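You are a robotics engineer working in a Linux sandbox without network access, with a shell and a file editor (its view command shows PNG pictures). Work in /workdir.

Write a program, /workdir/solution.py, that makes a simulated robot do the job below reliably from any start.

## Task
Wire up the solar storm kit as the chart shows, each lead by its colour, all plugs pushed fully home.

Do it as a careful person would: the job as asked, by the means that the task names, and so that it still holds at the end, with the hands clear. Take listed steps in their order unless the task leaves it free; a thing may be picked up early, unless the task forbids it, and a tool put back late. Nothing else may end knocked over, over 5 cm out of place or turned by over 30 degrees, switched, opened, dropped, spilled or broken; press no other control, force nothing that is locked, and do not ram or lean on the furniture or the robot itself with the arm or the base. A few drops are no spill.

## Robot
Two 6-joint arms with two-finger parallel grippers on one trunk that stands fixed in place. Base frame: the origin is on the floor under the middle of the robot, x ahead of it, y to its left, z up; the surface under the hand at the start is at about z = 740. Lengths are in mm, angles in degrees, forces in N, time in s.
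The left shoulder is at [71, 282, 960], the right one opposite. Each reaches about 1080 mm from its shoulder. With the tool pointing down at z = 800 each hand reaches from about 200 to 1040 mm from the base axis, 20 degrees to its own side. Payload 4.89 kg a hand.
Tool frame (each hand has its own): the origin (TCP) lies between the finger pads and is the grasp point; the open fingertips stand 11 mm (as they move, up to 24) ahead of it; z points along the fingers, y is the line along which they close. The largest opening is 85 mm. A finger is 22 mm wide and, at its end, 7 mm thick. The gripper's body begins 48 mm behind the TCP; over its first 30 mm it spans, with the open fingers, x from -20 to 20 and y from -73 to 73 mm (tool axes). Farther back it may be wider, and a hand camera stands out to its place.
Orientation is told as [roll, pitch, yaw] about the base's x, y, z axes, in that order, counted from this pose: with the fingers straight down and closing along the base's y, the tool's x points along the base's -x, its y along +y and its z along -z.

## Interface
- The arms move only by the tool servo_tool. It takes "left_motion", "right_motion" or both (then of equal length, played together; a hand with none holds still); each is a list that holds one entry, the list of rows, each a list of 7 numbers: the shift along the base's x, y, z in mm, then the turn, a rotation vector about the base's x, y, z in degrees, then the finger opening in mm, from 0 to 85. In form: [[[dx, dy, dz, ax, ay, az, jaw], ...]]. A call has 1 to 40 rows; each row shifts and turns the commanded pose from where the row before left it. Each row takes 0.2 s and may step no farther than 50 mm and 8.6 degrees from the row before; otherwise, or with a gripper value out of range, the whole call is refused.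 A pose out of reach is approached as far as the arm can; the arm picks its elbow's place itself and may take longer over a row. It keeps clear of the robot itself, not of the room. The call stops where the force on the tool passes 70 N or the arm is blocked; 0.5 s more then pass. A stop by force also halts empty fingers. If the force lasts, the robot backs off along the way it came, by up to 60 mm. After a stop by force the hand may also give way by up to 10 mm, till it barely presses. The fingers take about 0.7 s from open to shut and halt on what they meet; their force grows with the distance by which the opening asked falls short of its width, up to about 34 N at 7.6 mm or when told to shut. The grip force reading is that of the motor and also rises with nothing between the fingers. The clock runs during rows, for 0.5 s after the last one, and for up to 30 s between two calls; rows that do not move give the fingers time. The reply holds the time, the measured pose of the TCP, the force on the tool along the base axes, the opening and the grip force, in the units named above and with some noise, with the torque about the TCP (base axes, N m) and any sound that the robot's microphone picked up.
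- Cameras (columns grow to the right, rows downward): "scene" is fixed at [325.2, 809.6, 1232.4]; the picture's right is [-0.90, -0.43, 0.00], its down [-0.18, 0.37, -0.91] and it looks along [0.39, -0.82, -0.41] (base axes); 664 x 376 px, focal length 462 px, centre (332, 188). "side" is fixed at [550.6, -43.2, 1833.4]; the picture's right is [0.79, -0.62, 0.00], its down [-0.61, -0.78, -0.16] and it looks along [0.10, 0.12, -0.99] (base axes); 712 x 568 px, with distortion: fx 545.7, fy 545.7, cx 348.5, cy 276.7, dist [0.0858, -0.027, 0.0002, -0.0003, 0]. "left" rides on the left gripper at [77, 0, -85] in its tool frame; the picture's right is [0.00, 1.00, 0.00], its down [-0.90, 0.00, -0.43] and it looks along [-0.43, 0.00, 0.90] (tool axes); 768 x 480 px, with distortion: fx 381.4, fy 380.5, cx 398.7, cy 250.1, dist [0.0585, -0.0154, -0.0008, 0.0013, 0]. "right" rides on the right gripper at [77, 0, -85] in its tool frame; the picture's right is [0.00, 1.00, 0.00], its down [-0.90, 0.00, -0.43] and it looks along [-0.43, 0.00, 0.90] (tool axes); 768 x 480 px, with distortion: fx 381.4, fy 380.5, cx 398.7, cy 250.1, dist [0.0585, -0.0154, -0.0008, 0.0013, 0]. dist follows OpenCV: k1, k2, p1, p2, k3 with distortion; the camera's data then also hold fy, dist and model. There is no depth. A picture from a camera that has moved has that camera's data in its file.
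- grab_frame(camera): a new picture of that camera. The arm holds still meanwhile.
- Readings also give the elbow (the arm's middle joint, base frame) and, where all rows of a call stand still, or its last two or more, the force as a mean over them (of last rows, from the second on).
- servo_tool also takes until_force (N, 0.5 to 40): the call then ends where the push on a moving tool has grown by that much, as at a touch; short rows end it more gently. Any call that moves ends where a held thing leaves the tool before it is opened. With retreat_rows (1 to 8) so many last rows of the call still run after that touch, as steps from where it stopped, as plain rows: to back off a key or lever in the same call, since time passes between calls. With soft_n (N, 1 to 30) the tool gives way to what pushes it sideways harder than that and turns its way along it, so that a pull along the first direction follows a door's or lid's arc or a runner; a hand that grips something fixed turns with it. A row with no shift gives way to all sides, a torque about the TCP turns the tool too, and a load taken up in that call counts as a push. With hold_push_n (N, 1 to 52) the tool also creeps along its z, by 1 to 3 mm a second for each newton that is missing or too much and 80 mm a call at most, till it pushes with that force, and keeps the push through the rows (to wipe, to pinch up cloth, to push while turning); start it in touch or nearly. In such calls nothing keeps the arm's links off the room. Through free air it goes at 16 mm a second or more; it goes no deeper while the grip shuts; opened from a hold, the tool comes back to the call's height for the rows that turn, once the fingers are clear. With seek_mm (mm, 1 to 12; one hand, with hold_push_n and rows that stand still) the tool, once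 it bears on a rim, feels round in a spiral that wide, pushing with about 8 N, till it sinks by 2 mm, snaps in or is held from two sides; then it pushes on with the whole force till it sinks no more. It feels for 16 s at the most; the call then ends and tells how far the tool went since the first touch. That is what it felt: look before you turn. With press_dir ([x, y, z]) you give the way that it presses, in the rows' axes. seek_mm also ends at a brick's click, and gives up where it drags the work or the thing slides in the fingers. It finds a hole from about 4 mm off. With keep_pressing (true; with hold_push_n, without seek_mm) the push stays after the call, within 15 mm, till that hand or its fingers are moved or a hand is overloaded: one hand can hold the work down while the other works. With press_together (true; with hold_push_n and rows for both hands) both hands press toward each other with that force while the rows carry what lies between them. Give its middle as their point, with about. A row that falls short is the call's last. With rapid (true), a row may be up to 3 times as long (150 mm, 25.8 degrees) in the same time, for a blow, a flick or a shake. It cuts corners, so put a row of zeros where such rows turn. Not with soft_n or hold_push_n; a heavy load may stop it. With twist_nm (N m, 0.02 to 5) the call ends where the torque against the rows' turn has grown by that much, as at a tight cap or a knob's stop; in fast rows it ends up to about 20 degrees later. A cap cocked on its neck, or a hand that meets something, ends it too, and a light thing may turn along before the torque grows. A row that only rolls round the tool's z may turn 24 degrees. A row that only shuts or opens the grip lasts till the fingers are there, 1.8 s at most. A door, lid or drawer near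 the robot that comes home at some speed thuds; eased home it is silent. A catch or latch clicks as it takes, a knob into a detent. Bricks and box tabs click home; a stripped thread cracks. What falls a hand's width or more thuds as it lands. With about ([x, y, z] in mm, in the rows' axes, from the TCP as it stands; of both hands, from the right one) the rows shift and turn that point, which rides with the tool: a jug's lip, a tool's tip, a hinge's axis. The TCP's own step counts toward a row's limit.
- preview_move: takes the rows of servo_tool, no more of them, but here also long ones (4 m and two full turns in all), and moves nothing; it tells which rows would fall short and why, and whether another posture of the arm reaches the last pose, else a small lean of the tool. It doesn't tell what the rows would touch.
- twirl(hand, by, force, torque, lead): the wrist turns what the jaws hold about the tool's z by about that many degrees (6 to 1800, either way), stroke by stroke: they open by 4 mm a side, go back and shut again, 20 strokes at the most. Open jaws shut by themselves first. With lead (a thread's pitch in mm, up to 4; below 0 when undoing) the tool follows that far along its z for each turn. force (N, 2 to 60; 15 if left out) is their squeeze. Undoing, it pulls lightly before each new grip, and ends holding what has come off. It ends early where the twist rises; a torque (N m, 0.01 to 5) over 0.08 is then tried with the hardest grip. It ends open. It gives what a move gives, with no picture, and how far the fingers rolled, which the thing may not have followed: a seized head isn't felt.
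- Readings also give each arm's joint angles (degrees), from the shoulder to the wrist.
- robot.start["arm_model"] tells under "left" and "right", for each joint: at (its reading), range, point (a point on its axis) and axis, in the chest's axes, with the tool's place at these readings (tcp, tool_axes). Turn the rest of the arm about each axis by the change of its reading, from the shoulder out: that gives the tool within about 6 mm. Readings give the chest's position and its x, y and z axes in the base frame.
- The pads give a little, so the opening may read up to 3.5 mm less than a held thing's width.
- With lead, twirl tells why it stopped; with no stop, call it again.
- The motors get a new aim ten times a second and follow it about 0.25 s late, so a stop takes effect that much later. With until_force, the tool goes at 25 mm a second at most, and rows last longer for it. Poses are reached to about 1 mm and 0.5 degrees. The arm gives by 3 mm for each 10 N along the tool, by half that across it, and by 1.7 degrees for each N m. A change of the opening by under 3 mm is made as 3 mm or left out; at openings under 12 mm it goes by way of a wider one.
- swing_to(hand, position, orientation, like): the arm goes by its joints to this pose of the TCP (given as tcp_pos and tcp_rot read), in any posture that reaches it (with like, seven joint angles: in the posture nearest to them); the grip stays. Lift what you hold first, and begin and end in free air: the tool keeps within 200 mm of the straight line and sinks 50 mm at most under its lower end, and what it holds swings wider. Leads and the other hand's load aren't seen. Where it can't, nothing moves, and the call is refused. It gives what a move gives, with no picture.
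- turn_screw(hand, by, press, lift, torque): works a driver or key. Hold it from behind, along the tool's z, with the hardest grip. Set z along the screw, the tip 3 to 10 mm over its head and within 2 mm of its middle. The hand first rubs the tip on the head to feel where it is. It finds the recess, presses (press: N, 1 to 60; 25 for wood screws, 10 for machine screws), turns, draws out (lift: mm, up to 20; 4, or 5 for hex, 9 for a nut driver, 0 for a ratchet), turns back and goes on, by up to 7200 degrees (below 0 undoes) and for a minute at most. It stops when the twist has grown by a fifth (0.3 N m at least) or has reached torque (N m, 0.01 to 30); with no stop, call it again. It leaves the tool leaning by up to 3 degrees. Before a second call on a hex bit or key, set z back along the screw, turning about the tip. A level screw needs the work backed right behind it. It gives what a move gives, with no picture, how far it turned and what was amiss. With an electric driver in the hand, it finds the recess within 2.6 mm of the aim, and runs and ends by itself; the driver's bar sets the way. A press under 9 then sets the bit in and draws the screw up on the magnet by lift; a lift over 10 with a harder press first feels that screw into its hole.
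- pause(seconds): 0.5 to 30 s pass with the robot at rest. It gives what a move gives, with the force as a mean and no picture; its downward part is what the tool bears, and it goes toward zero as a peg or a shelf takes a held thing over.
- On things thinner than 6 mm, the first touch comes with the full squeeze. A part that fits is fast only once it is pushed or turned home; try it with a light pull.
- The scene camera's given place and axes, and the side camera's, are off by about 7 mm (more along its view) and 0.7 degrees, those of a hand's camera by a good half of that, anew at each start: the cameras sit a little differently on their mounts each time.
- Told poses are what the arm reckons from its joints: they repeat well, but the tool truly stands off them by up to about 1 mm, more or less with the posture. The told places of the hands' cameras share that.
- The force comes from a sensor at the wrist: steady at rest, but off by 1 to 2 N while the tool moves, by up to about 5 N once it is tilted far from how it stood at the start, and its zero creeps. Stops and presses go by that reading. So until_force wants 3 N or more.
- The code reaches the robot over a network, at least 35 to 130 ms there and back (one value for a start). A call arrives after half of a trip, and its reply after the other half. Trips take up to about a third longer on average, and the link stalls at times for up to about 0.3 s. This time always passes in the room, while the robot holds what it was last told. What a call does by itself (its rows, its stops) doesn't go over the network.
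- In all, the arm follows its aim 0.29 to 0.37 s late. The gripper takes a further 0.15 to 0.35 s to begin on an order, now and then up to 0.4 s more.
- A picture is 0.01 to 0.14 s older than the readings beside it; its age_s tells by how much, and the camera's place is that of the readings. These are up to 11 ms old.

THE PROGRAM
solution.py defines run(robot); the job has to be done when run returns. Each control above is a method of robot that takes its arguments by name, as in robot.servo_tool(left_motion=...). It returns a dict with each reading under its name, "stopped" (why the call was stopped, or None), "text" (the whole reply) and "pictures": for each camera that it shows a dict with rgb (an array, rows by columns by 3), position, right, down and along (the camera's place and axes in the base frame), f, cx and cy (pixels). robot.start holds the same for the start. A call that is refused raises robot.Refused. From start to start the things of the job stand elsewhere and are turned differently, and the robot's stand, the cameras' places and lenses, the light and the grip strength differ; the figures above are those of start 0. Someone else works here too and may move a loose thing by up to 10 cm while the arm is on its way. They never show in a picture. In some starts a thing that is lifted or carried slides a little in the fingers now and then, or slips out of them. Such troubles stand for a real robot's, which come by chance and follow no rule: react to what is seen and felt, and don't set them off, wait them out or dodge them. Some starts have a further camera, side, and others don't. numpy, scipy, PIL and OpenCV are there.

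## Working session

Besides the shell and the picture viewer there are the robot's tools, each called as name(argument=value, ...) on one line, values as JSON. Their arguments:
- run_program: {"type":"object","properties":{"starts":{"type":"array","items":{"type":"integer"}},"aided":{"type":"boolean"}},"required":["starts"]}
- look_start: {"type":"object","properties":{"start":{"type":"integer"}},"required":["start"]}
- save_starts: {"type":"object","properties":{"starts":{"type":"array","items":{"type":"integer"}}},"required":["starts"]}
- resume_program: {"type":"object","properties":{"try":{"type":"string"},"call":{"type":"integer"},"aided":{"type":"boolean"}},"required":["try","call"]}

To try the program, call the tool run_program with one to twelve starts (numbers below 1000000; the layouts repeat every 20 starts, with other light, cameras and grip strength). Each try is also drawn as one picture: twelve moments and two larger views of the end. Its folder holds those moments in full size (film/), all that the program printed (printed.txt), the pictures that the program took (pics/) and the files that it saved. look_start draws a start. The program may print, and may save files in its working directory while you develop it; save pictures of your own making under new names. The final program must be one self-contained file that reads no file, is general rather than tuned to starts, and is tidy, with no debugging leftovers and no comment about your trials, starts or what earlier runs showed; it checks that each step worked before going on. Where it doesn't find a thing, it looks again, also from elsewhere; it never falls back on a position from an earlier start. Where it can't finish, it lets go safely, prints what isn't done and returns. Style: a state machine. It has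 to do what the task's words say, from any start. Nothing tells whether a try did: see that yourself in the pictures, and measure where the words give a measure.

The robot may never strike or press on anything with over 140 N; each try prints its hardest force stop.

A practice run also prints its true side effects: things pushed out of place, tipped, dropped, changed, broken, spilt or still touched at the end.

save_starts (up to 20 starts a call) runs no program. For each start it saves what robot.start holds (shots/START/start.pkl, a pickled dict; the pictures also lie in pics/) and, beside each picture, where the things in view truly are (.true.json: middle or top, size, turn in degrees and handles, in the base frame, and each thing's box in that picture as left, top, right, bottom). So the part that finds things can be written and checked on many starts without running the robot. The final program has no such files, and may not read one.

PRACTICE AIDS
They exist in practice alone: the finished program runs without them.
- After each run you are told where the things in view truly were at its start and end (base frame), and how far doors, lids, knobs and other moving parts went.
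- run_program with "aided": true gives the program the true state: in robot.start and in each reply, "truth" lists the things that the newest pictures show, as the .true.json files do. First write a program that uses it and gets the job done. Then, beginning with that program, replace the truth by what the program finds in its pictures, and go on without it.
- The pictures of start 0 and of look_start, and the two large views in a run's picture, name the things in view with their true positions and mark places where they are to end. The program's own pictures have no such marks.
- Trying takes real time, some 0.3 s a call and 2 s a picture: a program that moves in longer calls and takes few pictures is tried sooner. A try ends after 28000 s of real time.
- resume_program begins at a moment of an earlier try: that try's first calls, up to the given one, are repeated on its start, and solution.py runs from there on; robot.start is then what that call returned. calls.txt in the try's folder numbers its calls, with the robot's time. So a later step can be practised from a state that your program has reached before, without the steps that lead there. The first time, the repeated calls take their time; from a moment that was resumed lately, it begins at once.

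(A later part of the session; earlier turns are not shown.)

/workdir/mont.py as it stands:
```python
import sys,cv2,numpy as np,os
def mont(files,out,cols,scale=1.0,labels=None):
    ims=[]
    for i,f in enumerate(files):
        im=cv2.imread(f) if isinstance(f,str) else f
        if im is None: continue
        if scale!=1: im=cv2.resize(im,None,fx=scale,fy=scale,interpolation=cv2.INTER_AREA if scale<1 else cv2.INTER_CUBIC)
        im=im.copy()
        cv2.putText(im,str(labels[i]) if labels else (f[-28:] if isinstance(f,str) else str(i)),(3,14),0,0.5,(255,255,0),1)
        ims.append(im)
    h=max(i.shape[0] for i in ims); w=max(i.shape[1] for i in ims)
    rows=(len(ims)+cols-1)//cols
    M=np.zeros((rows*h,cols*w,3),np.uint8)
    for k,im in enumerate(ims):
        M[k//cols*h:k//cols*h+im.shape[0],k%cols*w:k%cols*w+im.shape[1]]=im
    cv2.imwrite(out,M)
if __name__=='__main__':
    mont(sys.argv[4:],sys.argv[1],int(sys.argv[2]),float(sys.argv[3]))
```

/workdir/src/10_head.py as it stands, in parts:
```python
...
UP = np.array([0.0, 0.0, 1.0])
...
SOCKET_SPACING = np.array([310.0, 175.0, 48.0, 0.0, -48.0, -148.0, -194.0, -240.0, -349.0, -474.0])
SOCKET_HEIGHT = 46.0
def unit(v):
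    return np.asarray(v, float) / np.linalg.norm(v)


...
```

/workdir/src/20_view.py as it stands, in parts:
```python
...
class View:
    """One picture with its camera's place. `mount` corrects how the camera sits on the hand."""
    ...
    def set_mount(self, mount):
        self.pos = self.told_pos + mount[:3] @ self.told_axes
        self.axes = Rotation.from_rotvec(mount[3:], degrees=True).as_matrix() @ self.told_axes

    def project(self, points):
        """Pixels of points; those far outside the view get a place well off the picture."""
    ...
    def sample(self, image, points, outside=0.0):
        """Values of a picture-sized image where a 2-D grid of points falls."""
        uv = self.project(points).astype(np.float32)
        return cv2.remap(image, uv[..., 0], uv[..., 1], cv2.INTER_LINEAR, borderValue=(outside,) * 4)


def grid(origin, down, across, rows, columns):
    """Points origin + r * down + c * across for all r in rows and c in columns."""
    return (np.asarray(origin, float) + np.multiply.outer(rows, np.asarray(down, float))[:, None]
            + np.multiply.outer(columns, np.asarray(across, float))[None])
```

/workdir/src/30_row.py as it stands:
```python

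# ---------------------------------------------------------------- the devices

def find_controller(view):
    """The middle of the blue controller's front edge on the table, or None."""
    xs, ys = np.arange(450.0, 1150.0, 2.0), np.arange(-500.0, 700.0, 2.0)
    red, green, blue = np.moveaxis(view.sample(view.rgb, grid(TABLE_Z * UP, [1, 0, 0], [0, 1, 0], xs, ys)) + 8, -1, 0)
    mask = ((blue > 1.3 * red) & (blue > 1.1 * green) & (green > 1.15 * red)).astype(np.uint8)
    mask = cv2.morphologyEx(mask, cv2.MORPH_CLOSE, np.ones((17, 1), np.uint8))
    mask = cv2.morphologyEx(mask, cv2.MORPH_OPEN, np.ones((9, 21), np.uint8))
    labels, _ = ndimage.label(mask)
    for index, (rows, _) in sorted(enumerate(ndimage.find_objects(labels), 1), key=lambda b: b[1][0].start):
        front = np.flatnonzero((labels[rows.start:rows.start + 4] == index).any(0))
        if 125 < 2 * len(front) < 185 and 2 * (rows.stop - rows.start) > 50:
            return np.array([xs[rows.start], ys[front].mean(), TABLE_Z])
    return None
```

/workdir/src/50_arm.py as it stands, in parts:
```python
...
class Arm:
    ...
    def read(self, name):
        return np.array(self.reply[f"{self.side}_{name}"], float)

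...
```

run_program(starts=[24,36,27,35,45,51,62,79], aided=true)

```text
start 24: the program ran to its end; ended at 34 s after 27 calls; force stops 0; side effects: none; picture: runs/006_start24/film.png
truly, at the start (base frame, mm): red lead middle [431.0, 397.0, 743.0]; red plug middle [525.0, 478.0, 746.0], turned -74.0 degrees; red plug middle [554.0, 379.0, 746.0], turned -74.0 degrees; yellow lead middle [413.0, 216.0, 743.0]; yellow plug middle [536.0, 233.0, 746.0], turned -107.0 degrees; yellow plug middle [507.0, 133.0, 746.0], turned -107.0 degrees; white lead middle [481.0, 83.0, 745.0]; white plug middle [581.0, 145.0, 746.0], turned -79.0 degrees; white plug middle [601.0, 43.0, 746.0], turned -79.0 degrees; green lead middle [492.0, 26.0, 743.0]; green plug middle [599.0, 90.0, 746.0], turned -84.0 degrees; green plug middle [611.0, -14.0, 746.0], turned -84.0 degrees; blue lead middle [494.0, -103.0, 743.0]; blue plug middle [616.0, -130.0, 746.0], turned -127.0 degrees; blue plug middle [553.0, -213.0, 746.0], turned -127.0 degrees
truly, at the end (base frame, mm): red lead middle [431.0, 397.0, 743.0]; red plug middle [525.0, 478.0, 746.0], turned -74.0 degrees; red plug middle [554.0, 379.0, 746.0], turned -74.0 degrees; yellow lead middle [413.0, 216.0, 743.0]; yellow plug middle [536.0, 233.0, 746.0], turned -107.0 degrees; yellow plug middle [507.0, 133.0, 746.0], turned -107.0 degrees; white lead middle [481.0, 83.0, 745.0]; white plug middle [581.0, 145.0, 746.0], turned -79.0 degrees; white plug middle [601.0, 43.0, 746.0], turned -79.0 degrees; green lead middle [492.0, 26.0, 743.0]; green plug middle [599.0, 90.0, 746.0], turned -84.0 degrees; green plug middle [611.0, -14.0, 746.0], turned -84.0 degrees; blue lead middle [494.0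, -103.0, 743.0]; blue plug middle [616.0, -130.0, 746.0], turned -127.0 degrees; blue plug middle [553.0, -213.0, 746.0], turned -127.0 degrees
[664. 157. 740.]
None
right [ -45. -441.   95.] None
right [ -96. -307.  137.] None
right [ -45. -200.   94.] None
right [ -79. -127.  107.] None
left [-79.  57. 107.] None
left [-45. 110.  94.] None
left [-96. 167. 137.] None
left [-42. 289.  95.] None

start 36: the program ran to its end; ended at 34 s after 27 calls; force stops 0; side effects: none; picture: runs/006_start36/film.png
truly, at the start (base frame, mm): red lead middle [647.0, 490.0, 743.0]; red plug middle [762.0, 539.0, 746.0], turned -92.0 degrees; red plug middle [759.0, 435.0, 746.0], turned -92.0 degrees; yellow lead middle [587.0, 111.0, 743.0]; yellow plug middle [684.0, 191.0, 746.0], turned -75.0 degrees; yellow plug middle [710.0, 90.0, 746.0], turned -75.0 degrees; white lead middle [609.0, 68.0, 748.0]; white plug middle [714.0, 133.0, 746.0], turned -84.0 degrees; white plug middle [724.0, 29.0, 747.0], turned -84.0 degrees; green lead middle [579.0, -84.0, 743.0]; green plug middle [658.0, 13.0, 746.0], turned -64.0 degrees; green plug middle [704.0, -80.0, 746.0], turned -64.0 degrees; blue lead middle [651.0, -258.0, 743.0]; blue plug middle [759.0, -197.0, 746.0], turned -85.0 degrees; blue plug middle [768.0, -301.0, 746.0], turned -85.0 degrees
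truly, at the end (base frame, mm): red lead middle [647.0, 490.0, 743.0]; red plug middle [762.0, 539.0, 746.0], turned -92.0 degrees; red plug middle [759.0, 435.0, 746.0], turned -92.0 degrees; yellow lead middle [587.0, 111.0, 743.0]; yellow plug middle [684.0, 191.0, 746.0], turned -75.0 degrees; yellow plug middle [710.0, 90.0, 746.0], turned -75.0 degrees; white lead middle [609.0, 68.0, 748.0]; white plug middle [714.0, 133.0, 746.0], turned -84.0 degrees; white plug middle [724.0, 29.0, 747.0], turned -84.0 degrees; green lead middle [579.0, -84.0, 743.0]; green plug middle [658.0, 13.0, 746.0], turned -64.0 degrees; green plug middle [704.0, -80.0, 746.0], turned -64.0 degrees; blue lead middle [651.0, -258.0, 743.0]; blue plug middle [759.0, -197.0, 746.0], turned -85.0 degrees; blue plug middle [768.0, -301.0, 746.0], turned -85.0 degrees
[814. 159. 740.]
[816. 174. 740.]
right [ -45. -441.   95.] None
right [ -96. -307.  137.] None
right [ -45. -200.   94.] None
right [ -79. -127.  107.] None
left [-79.  57. 107.] None
left [-45. 110.  94.] None
left [-96. 167. 137.] None
left [-42. 289.  95.] None

start 27: the program ran to its end; ended at 35 s after 27 calls; force stops 0; side effects: none; picture: runs/006_start27/film.png
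truly, at the start (base frame, mm): red lead middle [610.0, 171.0, 744.0]; red plug middle [718.0, 230.0, 746.0], turned -87.0 degrees; red plug middle [728.0, 127.0, 746.0], turned -86.0 degrees; yellow lead middle [582.0, 140.0, 743.0]; yellow plug middle [703.0, 172.0, 746.0], turned -97.0 degrees; yellow plug middle [686.0, 72.0, 746.0], turned -99.0 degrees; white lead middle [633.0, -56.0, 743.0]; white plug middle [731.0, 22.0, 746.0], turned -77.0 degrees; white plug middle [754.0, -79.0, 746.0], turned -77.0 degrees; green lead middle [597.0, -131.0, 744.0]; green plug middle [721.0, -143.0, 747.0], turned -120.0 degrees; green plug middle [670.0, -233.0, 746.0], turned -120.0 degrees; blue lead middle [579.0, -363.0, 743.0]; blue plug middle [697.0, -323.0, 746.0], turned -96.0 degrees; blue plug middle [686.0, -426.0, 746.0], turned -96.0 degrees
truly, at the end (base frame, mm): red lead middle [610.0, 171.0, 744.0]; red plug middle [718.0, 230.0, 746.0], turned -87.0 degrees; red plug middle [728.0, 127.0, 746.0], turned -86.0 degrees; yellow lead middle [582.0, 140.0, 743.0]; yellow plug middle [703.0, 172.0, 746.0], turned -97.0 degrees; yellow plug middle [686.0, 72.0, 746.0], turned -99.0 degrees; white lead middle [633.0, -56.0, 743.0]; white plug middle [731.0, 22.0, 746.0], turned -77.0 degrees; white plug middle [754.0, -79.0, 746.0], turned -77.0 degrees; green lead middle [597.0, -131.0, 744.0]; green plug middle [721.0, -143.0, 747.0], turned -120.0 degrees; green plug middle [670.0, -233.0, 746.0], turned -120.0 degrees; blue lead middle [579.0, -363.0, 743.0]; blue plug middle [697.0, -323.0, 746.0], turned -96.0 degrees; blue plug middle [686.0, -426.0, 746.0], turned -96.0 degrees
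[812.  11. 740.]
[810.  17. 740.]
right [ -45. -441.   95.] None
right [ -96. -307.  137.] None
right [ -45. -200.   94.] None
right [ -79. -127.  107.] None
left [-79.  57. 107.] None
left [-45. 110.  94.] None
left [-96. 167. 137.] None
left [-42. 289.  95.] None

start 35: the program ran to its end; ended at 33 s after 27 calls; force stops 0; side effects: none; picture: runs/006_start35/film.png
truly, at the start (base frame, mm): red lead middle [576.0, 240.0, 741.0]; red plug middle [685.0, 300.0, 746.0], turned -86.0 degrees; red plug middle [693.0, 197.0, 746.0], turned -86.0 degrees; yellow lead middle [598.0, 12.0, 743.0]; yellow plug middle [698.0, 87.0, 747.0], turned -77.0 degrees; yellow plug middle [721.0, -15.0, 746.0], turned -78.0 degrees; white lead middle [710.0, 124.0, 743.0]; white plug middle [828.0, 164.0, 746.0], turned -96.0 degrees; white plug middle [818.0, 60.0, 746.0], turned -96.0 degrees; green lead middle [662.0, -135.0, 744.0]; green plug middle [779.0, -95.0, 746.0], turned -91.0 degrees; green plug middle [772.0, -192.0, 746.0], turned -96.0 degrees; blue lead middle [605.0, -237.0, 743.0]; blue plug middle [725.0, -263.0, 746.0], turned -128.0 degrees; blue plug middle [667.0, -347.0, 746.0], turned -127.0 degrees
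truly, at the end (base frame, mm): red lead middle [576.0, 240.0, 741.0]; red plug middle [685.0, 300.0, 746.0], turned -86.0 degrees; red plug middle [693.0, 197.0, 746.0], turned -86.0 degrees; yellow lead middle [598.0, 12.0, 743.0]; yellow plug middle [698.0, 87.0, 747.0], turned -77.0 degrees; yellow plug middle [721.0, -15.0, 746.0], turned -78.0 degrees; white lead middle [710.0, 124.0, 743.0]; white plug middle [828.0, 164.0, 746.0], turned -96.0 degrees; white plug middle [818.0, 60.0, 746.0], turned -96.0 degrees; green lead middle [662.0, -135.0, 744.0]; green plug middle [779.0, -95.0, 746.0], turned -91.0 degrees; green plug middle [772.0, -192.0, 746.0], turned -96.0 degrees; blue lead middle [605.0, -237.0, 743.0]; blue plug middle [725.0, -263.0, 746.0], turned -128.0 degrees; blue plug middle [667.0, -347.0, 746.0], turned -127.0 degrees
[862.  61. 740.]
[872.  59. 740.]
right [ -45. -441.   95.] None
right [ -96. -307.  137.] None
right [ -45. -200.   94.] None
right [ -79. -127.  107.] None
left [-79.  57. 107.] None
left [-45. 110.  94.] None
left [-96. 167. 137.] None
left [-42. 289.  95.] None

start 45: the program ran to its end; ended at 35 s after 27 calls; force stops 0; side effects: none; picture: runs/006_start45/film.png
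truly, at the start (base frame, mm): red lead middle [551.0, 360.0, 743.0]; red plug middle [672.0, 392.0, 746.0], turned -100.0 degrees; red plug middle [654.0, 290.0, 746.0], turned -100.0 degrees; yellow lead middle [543.0, 215.0, 743.0]; yellow plug middle [665.0, 242.0, 746.0], turned -102.0 degrees; yellow plug middle [643.0, 140.0, 746.0], turned -102.0 degrees; white lead middle [525.0, 13.0, 743.0]; white plug middle [640.0, 67.0, 746.0], turned -89.0 degrees; white plug middle [637.0, -37.0, 746.0], turned -86.0 degrees; green lead middle [446.0, -87.0, 738.0]; green plug middle [543.0, -12.0, 747.0], turned -79.0 degrees; green plug middle [571.0, -124.0, 746.0], turned -84.0 degrees; blue lead middle [499.0, -261.0, 742.0]; blue plug middle [584.0, -169.0, 746.0], turned -67.0 degrees; blue plug middle [624.0, -265.0, 746.0], turned -67.0 degrees
truly, at the end (base frame, mm): red lead middle [551.0, 360.0, 743.0]; red plug middle [672.0, 392.0, 746.0], turned -100.0 degrees; red plug middle [654.0, 290.0, 746.0], turned -100.0 degrees; yellow lead middle [543.0, 215.0, 743.0]; yellow plug middle [665.0, 242.0, 746.0], turned -102.0 degrees; yellow plug middle [643.0, 140.0, 746.0], turned -102.0 degrees; white lead middle [525.0, 13.0, 743.0]; white plug middle [640.0, 67.0, 746.0], turned -89.0 degrees; white plug middle [637.0, -37.0, 746.0], turned -86.0 degrees; green lead middle [446.0, -87.0, 738.0]; green plug middle [543.0, -12.0, 747.0], turned -79.0 degrees; green plug middle [571.0, -124.0, 746.0], turned -84.0 degrees; blue lead middle [499.0, -261.0, 742.0]; blue plug middle [584.0, -169.0, 746.0], turned -67.0 degrees; blue plug middle [624.0, -265.0, 746.0], turned -67.0 degrees
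[762.  60. 740.]
[764.  64. 740.]
right [ -45. -441.   95.] None
right [ -96. -307.  137.] None
right [ -45. -200.   94.] None
right [ -79. -127.  107.] None
left [-79.  57. 107.] None
left [-45. 110.  94.] None
left [-96. 167. 137.] None
left [-42. 289.  95.] None

start 51: the program ran to its end; ended at 33 s after 27 calls; force stops 0; side effects: none; picture: runs/006_start51/film.png
truly, at the start (base frame, mm): red lead middle [617.0, 402.0, 743.0]; red plug middle [737.0, 435.0, 746.0], turned -99.0 degrees; red plug middle [721.0, 333.0, 746.0], turned -99.0 degrees; yellow lead middle [551.0, 201.0, 743.0]; yellow plug middle [670.0, 240.0, 746.0], turned -96.0 degrees; yellow plug middle [657.0, 137.0, 747.0], turned -97.0 degrees; white lead middle [642.0, 102.0, 743.0]; white plug middle [729.0, 191.0, 746.0], turned -69.0 degrees; white plug middle [766.0, 94.0, 746.0], turned -69.0 degrees; green lead middle [614.0, -20.0, 743.0]; green plug middle [734.0, 15.0, 746.0], turned -98.0 degrees; green plug middle [720.0, -88.0, 746.0], turned -98.0 degrees; blue lead middle [548.0, -312.0, 742.0]; blue plug middle [625.0, -214.0, 746.0], turned -63.0 degrees; blue plug middle [673.0, -306.0, 746.0], turned -63.0 degrees
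truly, at the end (base frame, mm): red lead middle [617.0, 402.0, 743.0]; red plug middle [737.0, 435.0, 746.0], turned -99.0 degrees; red plug middle [721.0, 333.0, 746.0], turned -99.0 degrees; yellow lead middle [551.0, 201.0, 743.0]; yellow plug middle [670.0, 240.0, 746.0], turned -96.0 degrees; yellow plug middle [657.0, 137.0, 747.0], turned -97.0 degrees; white lead middle [642.0, 102.0, 743.0]; white plug middle [729.0, 191.0, 746.0], turned -69.0 degrees; white plug middle [766.0, 94.0, 746.0], turned -69.0 degrees; green lead middle [614.0, -20.0, 743.0]; green plug middle [734.0, 15.0, 746.0], turned -98.0 degrees; green plug middle [720.0, -88.0, 746.0], turned -98.0 degrees; blue lead middle [548.0, -312.0, 742.0]; blue plug middle [625.0, -214.0, 746.0], turned -63.0 degrees; blue plug middle [673.0, -306.0, 746.0], turned -63.0 degrees
[818. 107. 740.]
[814. 128. 740.]
right [ -45. -441.   95.] None
right [ -96. -307.  137.] None
right [ -45. -200.   94.] None
right [ -79. -127.  107.] None
left [-79.  57. 107.] None
left [-45. 110.  94.] None
left [-96. 167. 137.] None
left [-42. 289.  95.] None

start 62: the program ran to its end; ended at 34 s after 27 calls; force stops 0; side effects: none; picture: runs/006_start62/film.png
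truly, at the start (base frame, mm): red lead middle [549.0, 321.0, 742.0]; red plug middle [662.0, 374.0, 746.0], turned -89.0 degrees; red plug middle [663.0, 270.0, 746.0], turned -89.0 degrees; yellow lead middle [538.0, 176.0, 742.0]; yellow plug middle [660.0, 194.0, 746.0], turned -104.0 degrees; yellow plug middle [634.0, 93.0, 746.0], turned -106.0 degrees; white lead middle [566.0, 188.0, 744.0]; white plug middle [678.0, 238.0, 746.0], turned -95.0 degrees; white plug middle [681.0, 133.0, 746.0], turned -88.0 degrees; green lead middle [627.0, -84.0, 743.0]; green plug middle [744.0, -39.0, 746.0], turned -93.0 degrees; green plug middle [738.0, -142.0, 746.0], turned -93.0 degrees; blue lead middle [581.0, -209.0, 743.0]; blue plug middle [704.0, -189.0, 746.0], turned -105.0 degrees; blue plug middle [677.0, -289.0, 746.0], turned -105.0 degrees
truly, at the end (base frame, mm): red lead middle [549.0, 321.0, 742.0]; red plug middle [662.0, 374.0, 746.0], turned -89.0 degrees; red plug middle [663.0, 270.0, 746.0], turned -89.0 degrees; yellow lead middle [538.0, 176.0, 742.0]; yellow plug middle [660.0, 194.0, 746.0], turned -104.0 degrees; yellow plug middle [634.0, 93.0, 746.0], turned -106.0 degrees; white lead middle [566.0, 188.0, 744.0]; white plug middle [678.0, 238.0, 746.0], turned -95.0 degrees; white plug middle [681.0, 133.0, 746.0], turned -88.0 degrees; green lead middle [627.0, -84.0, 743.0]; green plug middle [744.0, -39.0, 746.0], turned -93.0 degrees; green plug middle [738.0, -142.0, 746.0], turned -93.0 degrees; blue lead middle [581.0, -209.0, 743.0]; blue plug middle [704.0, -189.0, 746.0], turned -105.0 degrees; blue plug middle [677.0, -289.0, 746.0], turned -105.0 degrees
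[824. 158. 740.]
[810. 158. 740.]
right [ -45. -441.   95.] None
right [ -96. -307.  137.] None
right [ -45. -200.   94.] None
right [ -79. -127.  107.] None
left [-79.  57. 107.] None
left [-45. 110.  94.] None
left [-96. 167. 137.] None
left [-42. 289.  95.] None

start 79: the program ran to its end; ended at 33 s after 27 calls; force stops 0; side effects: none; picture: runs/006_start79/film.png
truly, at the start (base frame, mm): red lead middle [500.0, 288.0, 743.0]; red plug middle [603.0, 359.0, 746.0], turned -80.0 degrees; red plug middle [621.0, 257.0, 746.0], turned -80.0 degrees; yellow lead middle [499.0, 124.0, 743.0]; yellow plug middle [603.0, 193.0, 746.0], turned -81.0 degrees; yellow plug middle [619.0, 90.0, 746.0], turned -81.0 degrees; white lead middle [556.0, -31.0, 743.0]; white plug middle [666.0, 29.0, 746.0], turned -86.0 degrees; white plug middle [673.0, -75.0, 746.0], turned -86.0 degrees; green lead middle [469.0, -161.0, 743.0]; green plug middle [594.0, -157.0, 746.0], turned -113.0 degrees; green plug middle [554.0, -253.0, 747.0], turned -113.0 degrees; blue lead middle [522.0, -285.0, 743.0]; blue plug middle [630.0, -222.0, 746.0], turned -84.0 degrees; blue plug middle [641.0, -326.0, 746.0], turned -84.0 degrees
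truly, at the end (base frame, mm): red lead middle [500.0, 288.0, 743.0]; red plug middle [603.0, 359.0, 746.0], turned -80.0 degrees; red plug middle [621.0, 257.0, 746.0], turned -80.0 degrees; yellow lead middle [499.0, 124.0, 743.0]; yellow plug middle [603.0, 193.0, 746.0], turned -81.0 degrees; yellow plug middle [619.0, 90.0, 746.0], turned -81.0 degrees; white lead middle [556.0, -31.0, 743.0]; white plug middle [666.0, 29.0, 746.0], turned -86.0 degrees; white plug middle [673.0, -75.0, 746.0], turned -86.0 degrees; green lead middle [469.0, -161.0, 743.0]; green plug middle [594.0, -157.0, 746.0], turned -113.0 degrees; green plug middle [554.0, -253.0, 747.0], turned -113.0 degrees; blue lead middle [522.0, -285.0, 743.0]; blue plug middle [630.0, -222.0, 746.0], turned -84.0 degrees; blue plug middle [641.0, -326.0, 746.0], turned -84.0 degrees
[714.  11. 740.]
[712.  15. 740.]
right [ -45. -441.   95.] None
right [ -96. -307.  137.] None
right [ -45. -200.   94.] None
right [ -79. -127.  107.] None
left [-79.  57. 107.] None
left [-45. 110.  94.] None
left [-96. 167. 137.] None
left [-42. 289.  95.] None
```

```bash
cd /workdir; for d in runs/006*; do echo $d; cat $d/time.txt; head -2 $d/printed.txt;  done | paste - - - -
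```

```text
runs/006_start24	real 103 cpu 1	[664. 157. 740.]	None
runs/006_start27	real 105 cpu 1	[812.  11. 740.]	[810.  17. 740.]
runs/006_start35	real 101 cpu 1	[862.  61. 740.]	[872.  59. 740.]
runs/006_start36	real 138 cpu 1	[814. 159. 740.]	[816. 174. 740.]
runs/006_start45	real 105 cpu 1	[762.  60. 740.]	[764.  64. 740.]
runs/006_start51	real 139 cpu 1	[818. 107. 740.]	[814. 128. 740.]
runs/006_start62	real 136 cpu 1	[824. 158. 740.]	[810. 158. 740.]
runs/006_start79	real 137 cpu 1	[714.  11. 740.]	[712.  15. 740.]
```

```bash
cd /workdir; cat >> src/30_row.py <<'E'

def spot_socket(view, guess, reach):
    """The pixel of the socket (a dark hole in a metal ring) within `reach` of the guess, or None."""
    step, margin = 0.25, 5.0
    ys, zs = (np.arange(-r - margin, r + margin + step / 2, step) for r in reach)
    points = grid(guess, UP, [0, 1, 0], zs, ys)
    shade = np.log(view.sample(view.rgb, points, np.nan).mean(-1) + 10.0)
    if np.isnan(shade).any():
        return None
    dz, dy = np.mgrid[-16:17, -16:17] * step
    radius, bearing = np.hypot(dy, dz), np.arctan2(dz, dy)

    def mean_over(weights):
        return cv2.filter2D(shade, -1, (weights / weights.sum()).astype(np.float32))

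    ring = np.exp(-0.5 * ((radius - 3.2) / 0.3) ** 2)
    hole = mean_over(np.clip((2.2 - radius) / step, 0, 1))
    sectors = np.array([mean_over(ring * (np.cos(bearing - k * np.pi / 4) > 0.9)) for k in range(8)]) - hole
    edge = int(margin / step) - 2
    evenness = sectors.min(0)[edge:-edge, edge:-edge]
    if evenness.max() < 0.15:
        return None
    row, column = np.add(np.unravel_index(evenness.argmax(), evenness.shape), edge)
    near = sectors.mean(0)[row - 5:row + 6, column - 5:column + 6]
    weights = np.clip(near - 0.85 * near.max(), 0, None)
    return view.project(np.tensordot(weights / weights.sum(), points[row - 5:row + 6, column - 5:column + 6], 2))


def calibrate(sightings, guess):
    """Fits the sockets and both cameras' mounts to sightings (side, view, socket's index, pixel).

    Returns the sockets, the mounts by side and each sighting's miss in pixels.
    """
    def unpack(x):
        return x[:30].reshape(10, 3), {"left": x[30:36], "right": x[36:42]}

    def misses(x):
        sockets, mounts = unpack(x)
        for view, side in {view: side for side, view, _, _ in sightings}.items():
            view.set_mount(mounts[side])
        return np.array([view.project(sockets[k]) - pixel for _, view, k, pixel in sightings])

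    def residuals(x):
        sockets, mounts = unpack(x)
        level = sockets[:, [0, 2]] - sockets[:, [0, 2]].mean(0)
        return np.concatenate([misses(x).ravel() / 0.4, (level / [1.0, 0.5]).ravel(), (sockets - guess).ravel() / 40,
                               *(m / [3, 3, 3, 0.4, 0.4, 0.4] for m in mounts.values())])

    x = least_squares(residuals, np.r_[guess.ravel(), np.zeros(12)], loss="soft_l1", f_scale=2.0).x
    return *unpack(x), np.linalg.norm(misses(x), axis=1)

E
cat > lib.py <<'E'
import pickle,glob,cv2,numpy as np
exec(''.join(open(f).read() for f in sorted(glob.glob('/workdir/src/*.py'))))
from mont import mont
def load(d):
    if not d.startswith('runs'): d=glob.glob('runs/'+d)[0]
    return pickle.load(open(d+'/log.pkl','rb'))
def picof(e,mounts=None):
    (c,p),=e['reply']['pictures'].items()
    return c,View(dict(p,rgb=cv2.imdecode(p['rgb'],1)),None if mounts is None else mounts[c])
def bgr(v): return np.ascontiguousarray(np.clip(v.rgb if hasattr(v,'rgb') else v,0,255).astype('u1')[...,::-1])
def pics(L,tag=None): return [e for e in L if e['call']=='grab_frame' and (tag is None or e['tag']==tag)]
E
cat > t1.py <<'E'
from lib import *
import time
np.set_printoptions(suppress=True,linewidth=200,precision=1)
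for d in sorted(glob.glob('runs/006*')):
    L=load(d); c=find_controller(picof(pics(L,'')[0])[1]); t=time.time()
    guess=c+np.c_[np.zeros(10),SOCKET_SPACING,np.full(10,SOCKET_HEIGHT)]
    V=[picof(e) for e in pics(L,'sock')]
    S=[]
    for s,v in V:
        for k in range(10):
            u=v.project(guess[k])
            if u[1]>320 or np.linalg.norm(guess[k]-v.pos)>330: continue
            p=spot_socket(v,guess[k],(18,11))
            if p is not None: S.append((s,v,k,p))
    so,m,miss=calibrate(S,guess)
    n=len(S);S=[x for x,e in zip(S,miss) if e<2.5]
    so,m,miss=calibrate(S,guess)
    print(d[-2:],n,len(S),np.bincount([x[2] for x in S]),'rms %.2f'%np.sqrt(np.mean(miss**2)),'t%.1f'%(time.time()-t),m['left'],m['right'],so[3]-c)
    print('    y',so[:,1]-so[3,1],'x',so[:,0]-so[:,0].mean(),'z %.1f'%so[:,2].mean())
    pickle.dump((so,m),open(d+'/cal.pkl','wb'))
E
python3 t1.py
```

```text
24 18 18 [1 3 3 3 0 2 2 2 1 1] rms 0.38 t1.3 [ 4.3  1.9  4.3  0.1  0.3 -0.5] [ 8.1  3.   0.6 -0.2 -0.  -1.5] [-4.3  6.5 46.3]
    y [ 308.8  172.4   47.6    0.   -54.5 -143.3 -191.6 -239.2 -346.  -472.4] x [-1.2 -1.3 -0.8 -0.4 -0.8 -1.4 -1.9 -2.2 13.3 -3.2] z 786.7
27 21 21 [1 3 3 3 0 3 3 3 1 1] rms 0.37 t1.6 [ 1.9  2.3 -4.6  0.3  0.5  0.4] [ 8.6  2.3 -5.4  0.3  0.6 -2.6] [-2.  -1.  45.7]
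    y [ 323.8  175.2   48.7    0.   -47.  -142.  -187.  -232.5 -334.1 -466.4] x [ 2.5 -3.4 -2.7 -2.  -0.8 -1.4 -1.9 -2.  14.  -2.3] z 787.2
35 21 21 [1 3 3 3 0 3 3 3 1 1] rms 0.14 t1.1 [-0.7  1.8 -7.1  0.2  0.1 -0.1] [ 5.3 -2.3 -2.2 -0.2 -0.1  0.2] [-2.3  0.2 44.1]
    y [ 310.   174.7   47.9    0.   -48.2 -151.2 -197.7 -243.9 -353.  -477.4] x [-0.1  0.  -0.1 -0.1  0.   0.4  0.1 -0.1  0.1 -0.3] z 784.1
36 21 21 [1 3 3 3 0 3 3 3 1 1] rms 0.15 t0.9 [ 0.8  0.8 -4.5  0.3  0.2 -0.1] [-2.2 -0.4  1.2  0.5  0.3  0.2] [-2.9  0.9 45.7]
    y [ 310.1  174.6   47.9    0.   -48.9 -146.9 -192.7 -238.3 -346.8 -472.3] x [ 0.2  0.2  0.2  0.1  0.  -0.2 -0.3  0.1 -0.3  0. ] z 785.7
45 21 21 [1 3 3 3 0 3 3 3 1 1] rms 0.18 t1.1 [ 0.1  0.6 -5.   0.5 -0.1  0.1] [ 1.7  3.  -3.7 -0.   0.1  0. ] [-1.8  3.  46. ]
    y [ 310.   174.6   48.     0.   -51.  -151.4 -197.  -242.8 -351.5 -477.1] x [-0.1 -0.2  0.2  0.5  0.   0.1 -0.1  0.1 -0.2 -0.4] z 786.1
51 18 18 [1 3 3 3 0 1 2 3 1 1] rms 0.21 t1.1 [ 2.8 -0.9 -3.6 -0.   0.1  0. ] [ 0.6  0.7  3.5 -0.3  0.6  0.2] [-8.7  3.3 44.8]
    y [ 308.5  173.4   47.2    0.   -51.3 -145.7 -192.4 -239.7 -350.6 -473. ] x [ 0.3  0.6 -0.3 -0.5  0.   0.2 -0.3 -0.5  0.4  0.1] z 784.8
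62 21 21 [1 3 3 3 0 3 3 3 1 1] rms 0.32 t1.7 [ 0.1 -3.   4.3 -0.3  0.1  0.1] [ 7.  -0.4 -1.9 -0.1  0.3 -1.7] [-15.2   2.1  46.2]
    y [ 308.8  173.8   47.4    0.   -50.1 -146.2 -191.4 -236.8 -336.9 -470.6] x [-1.4 -1.7 -2.2 -2.8 -1.1 -1.3 -1.6 -1.5 15.8 -2.2] z 786.5
79 21 21 [1 3 3 3 0 3 3 3 1 1] rms 0.25 t1.4 [-1.   2.3 -5.2  0.1 -0.1 -0.1] [ 3.9  2.4  3.2 -0.1 -0.3 -1.9] [-4.1  2.  45.7]
    y [ 309.9  174.3   47.8    0.   -50.  -146.4 -191.2 -236.5 -337.2 -470.2] x [-0.9 -1.1 -0.5 -0.4 -0.8 -1.8 -2.2 -2.3 12.6 -2.5] z 785.8
```

```bash
cd /workdir; cat > t2.py <<'E'
from lib import *
import sys
d=sys.argv[1]
L=load(d); c=find_controller(picof(pics(L,'')[0])[1])
guess=c+np.c_[np.zeros(10),SOCKET_SPACING,np.full(10,SOCKET_HEIGHT)]
ims=[]
for s,v in [picof(e) for e in pics(L,'sock')]:
    im=bgr(v)
    for k in range(10):
        u=v.project(guess[k]); cv2.circle(im,tuple(u.astype(int)),2,(255,0,255),-1)
        p=spot_socket(v,guess[k],(18,11))
        if p is not None: cv2.circle(im,tuple(p.astype(int)),12,(0,255,0))
    ims.append(im)
ims.append(bgr(picof(pics(L,'chart')[0])[1]))
mont(ims,'v/a.png',3,0.7)
E
python3 t2.py 006_start27
```

```text
(no output)
```

View /workdir/v/a.png

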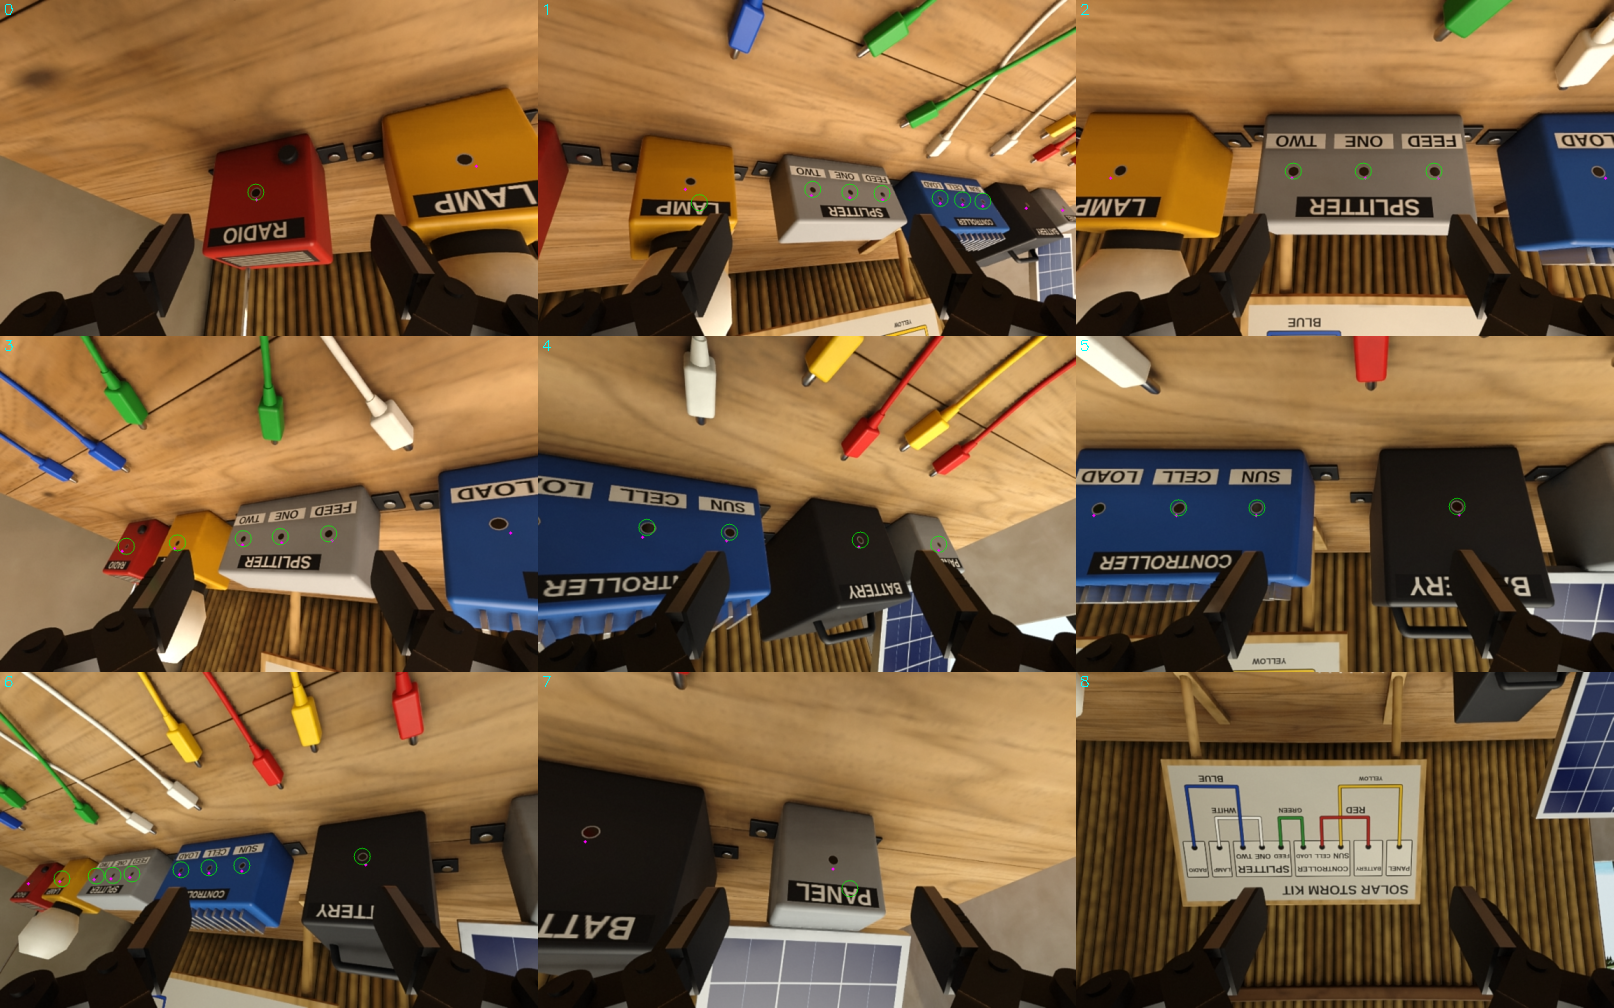

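```bash
cd /workdir; python3 - <<'E'
s=open('src/30_row.py').read()
a=s.index('def spot_socket'); b=s.index('def calibrate')
s=s[:a]+'''def spot_socket(view, guess, reach):
    """The pixel of the socket within `reach` (sideways, upward) of the guess, or None.

    A socket is a dark hole in a lighter ring, on a plain face.
    """
    step, margin = 0.25, 32
    ys, zs = (np.arange(-int(r / step) - margin, int(r / step) + margin + 1) * step for r in reach)
    points = grid(guess, UP, [0, 1, 0], zs, ys)
    brightness = view.sample(view.rgb, points, -1e6).mean(-1)
    shade = np.log(np.maximum(brightness, 0) + 10.0)
    dz, dy = np.mgrid[-margin:margin + 1, -margin:margin + 1] * step
    radius, bearing = np.hypot(dy, dz), np.arctan2(dz, dy)

    def mean_over(weights):
        return cv2.filter2D(shade, -1, (weights / weights.sum()).astype(np.float32))

    def sectors(middle, width):
        ring = np.exp(-0.5 * ((radius - middle) / width) ** 2)
        return np.array([mean_over(ring * (np.cos(bearing - k * np.pi / 4) > 0.9)) for k in range(8)])

    contrast = sectors(3.2, 0.3) - mean_over(np.clip((2.2 - radius) / step, 0, 1))
    score = contrast.min(0) - 1.5 * sectors(6.0, 0.7).std(0)
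    score[ndimage.minimum_filter(brightness, 2 * margin + 1, mode="constant", cval=-1) < 0] = 0
    if score.max() < 0.12:
        return None
    row, column = np.unravel_index(score.argmax(), score.shape)
    window = np.s_[row - 5:row + 6, column - 5:column + 6]
    near = contrast.mean(0)[window]
    weights = np.clip(near - 0.85 * near.max(), 0, None)
    return view.project(np.tensordot(weights / weights.sum(), points[window], 2))


def sight_sockets(views, guess, reach):
    """All sightings (side, view, socket's index, pixel) in the views, given as (side, view)."""
    sightings = []
    for (side, view), (k, place) in itertools.product(views, enumerate(guess)):
        toward = place - view.pos
        if np.linalg.norm(toward) < 340 and unit(toward)[0] > 0.55:
            pixel = spot_socket(view, place, reach)
            if pixel is not None:
                sightings.append((side, view, k, pixel))
    return sightings


'''+s[b:]
s+='''
def measure_sockets(views, guess):
    """The sockets' places, the cameras' mounts, and how often each socket was sighted."""
    for reach in ((20, 13), (7, 4)):
        sightings = sight_sockets(views, guess, reach)
        if len(sightings) < 8:
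            return guess, None, np.zeros(10, int)
        for limit in (5.0, 2.0):
            _, _, miss = calibrate(sightings, guess)
            sightings = [s for s, m in zip(sightings, miss) if m < limit]
        sockets, mounts, _ = calibrate(sightings, guess)
        counts = np.bincount([k for _, _, k, _ in sightings], minlength=10)
        guess = np.where(counts[:, None] > 0, sockets, guess + np.median((sockets - guess)[counts > 0], 0))
    return guess, mounts, counts

'''
open('src/30_row.py','w').write(s)
E
cat > t1.py <<'E'
from lib import *
import time,sys
np.set_printoptions(suppress=True,linewidth=200,precision=1)
for d in sorted(glob.glob('runs/'+sys.argv[1]+'*')):
    L=load(d); c=find_controller(picof(pics(L,'')[0])[1]); t=time.time()
    guess=c+np.c_[np.zeros(10),SOCKET_SPACING,np.full(10,SOCKET_HEIGHT)]
    V=[picof(e) for e in pics(L,'sock')]
    so,m,n=measure_sockets(V,guess)
    print(d[-2:],n,'t%.1f'%(time.time()-t),m['left'],m['right'],so[3]-c)
    print('    y',so[:,1]-so[3,1],'x',so[:,0]-so[:,0].mean(),'z %.1f'%so[:,2].mean())
    pickle.dump((so,m),open(d+'/cal.pkl','wb'))
E
python3 t1.py 006
```

```text
24 [1 4 3 3 0 2 2 2 2 1] t5.5 [ 5.3 -1.2  1.8  0.   0.4 -0.4] [14.2  1.1  7.  -0.5  0.1 -3.1] [-5.2  5.3 43.8]
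    y [ 310.6  175.1   48.4    0.   -39.1 -137.7 -184.  -230.6 -337.9 -464.9] x [-1.  -1.1 -0.4 -0.  -1.  -0.9 -1.2 -1.3  8.4 -1.4] z 783.8
27 [1 4 3 3 2 3 3 3 3 1] t5.0 [-1.1  3.1 -5.1  0.2  0.1 -0.3] [-2.1  2.  -8.2  0.5  0.2  0. ] [-2.1 -2.5 45.2]
    y [ 310.4  175.4   48.4    0.   -47.7 -149.3 -195.1 -241.1 -349.8 -475.2] x [-0.3 -0.3 -0.3  0.1 -0.2  0.4 -0.   0.1  0.3  0.2] z 785.4
35 [1 4 3 3 3 3 3 3 3 1] t4.8 [-0.8  2.6 -7.1  0.2  0.1 -0.2] [ 6.2 -1.6 -0.9 -0.1 -0.1  0.2] [-2.1  0.2 44.9]
    y [ 310.   174.6   47.8    0.   -49.3 -150.6 -196.7 -242.7 -351.6 -476.4] x [-0.1 -0.  -0.2 -0.4  0.8  0.4  0.2  0.1 -0.6 -0.2] z 784.8
36 [1 4 3 3 1 3 3 3 3 1] t4.6 [ 1.  -0.  -5.1  0.3  0.2 -0.2] [-3.6 -1.  -1.1  0.4  0.2  0.1] [-3.2  0.7 44.7]
    y [ 310.4  175.2   48.1    0.   -48.7 -147.1 -193.4 -239.4 -348.5 -473.2] x [ 0.2  0.3  0.3  0.3  0.5 -0.2 -0.4 -0.2 -0.6 -0.1] z 785.0
45 [1 4 3 3 2 3 3 3 3 1] t4.9 [-1.1 -0.2 -5.8  0.5 -0.2  0.1] [ 2.3  2.6 -4.9 -0.1  0.2 -0. ] [-2.1  1.8 45.4]
    y [ 310.3  175.2   48.1    0.   -48.6 -149.5 -195.4 -241.5 -350.7 -475.6] x [-0.  -0.1  0.1  0.3  0.8  0.  -0.2 -0.1 -0.5 -0.3] z 785.5
51 [1 4 3 3 0 3 3 3 2 1] t4.9 [ 3.6 -2.  -4.9 -0.   0.2  0.1] [ 1.4 -0.3  9.3 -0.   0.6  0.1] [-9.1  2.8 43.9]
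    y [ 309.5  174.7   47.6    0.   -46.2 -145.7 -191.9 -237.5 -346.9 -471.2] x [ 0.   0.1 -0.7 -0.9  0.1  0.2  0.2  0.1  0.3  0.5] z 783.7
62 [1 4 3 3 1 3 3 3 2 1] t5.6 [ 1.6 -2.6  3.5 -0.3  0.4  0.4] [-12.   -0.6   2.2   0.7  -0.8   2.8] [-14.8   2.   47.3]
    y [ 309.8  174.8   47.8    0.   -60.9 -162.8 -207.6 -251.9 -353.9 -486.6] x [-0.2 -0.1 -0.5 -0.8 -4.8  0.7  0.9  2.   3.  -0.2] z 787.2
79 [1 4 3 3 1 3 3 3 2 1] t5.6 [-0.3  3.6 -6.2  0.  -0.  -0.2] [-10.9   1.    8.    1.   -0.7   3.5] [-3.8  1.8 46.7]
    y [ 310.6  175.1   48.1    0.   -48.6 -160.9 -205.3 -249.4 -352.6 -483.8] x [-0.2 -0.3  0.2  0.1 -0.  -0.8 -0.7  0.5  2.5 -1.3] z 787.1
```

```bash
cd /workdir; cat > t2.py <<'E'
from lib import *
import sys
d=sys.argv[1]
L=load(d); c=find_controller(picof(pics(L,'')[0])[1])
guess=c+np.c_[np.zeros(10),SOCKET_SPACING,np.full(10,SOCKET_HEIGHT)]
V=[picof(e) for e in pics(L,'sock')]
S=sight_sockets(V,guess,(20,13))
ims=[]
for s,v in V[:4]:
    im=bgr(v)
    for k in range(10):
        u=v.project(guess[k]); cv2.circle(im,tuple(u.astype(int)),2,(255,0,255),-1)
    for x in S:
        if x[1] is v: cv2.circle(im,tuple(x[3].astype(int)),12,(0,255,0))
    ims.append(im[120:360])
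so,m,miss=calibrate(S,guess)
print([(x[2],round(e,1)) for x,e in zip(S,miss.tolist())],m)
mont(ims,'v/a.png',2,1)
E
python3 t2.py 006_start79
```

```text
[(8, 3.8), (9, 0.2), (5, 0.3), (6, 0.4), (7, 1.2), (8, 5.3), (5, 0.8), (6, 0.2), (7, 0.3), (8, 0.1), (4, 6.5), (5, 0.9), (6, 1.2), (7, 2.0), (1, 1.5), (2, 0.8), (3, 0.7), (1, 0.5), (2, 0.9), (3, 1.3), (4, 2.2), (1, 0.3), (2, 0.3), (3, 0.2), (0, 0.2), (1, 0.4)] {'left': array([-10.43336562,   4.43703292,  -7.10816201,   0.16018499,
        -0.78395832,  -0.51434322]), 'right': array([-5.69674485,  7.07591714,  6.71577436,  1.02197062, -0.34357687,
        3.31815325])}
```

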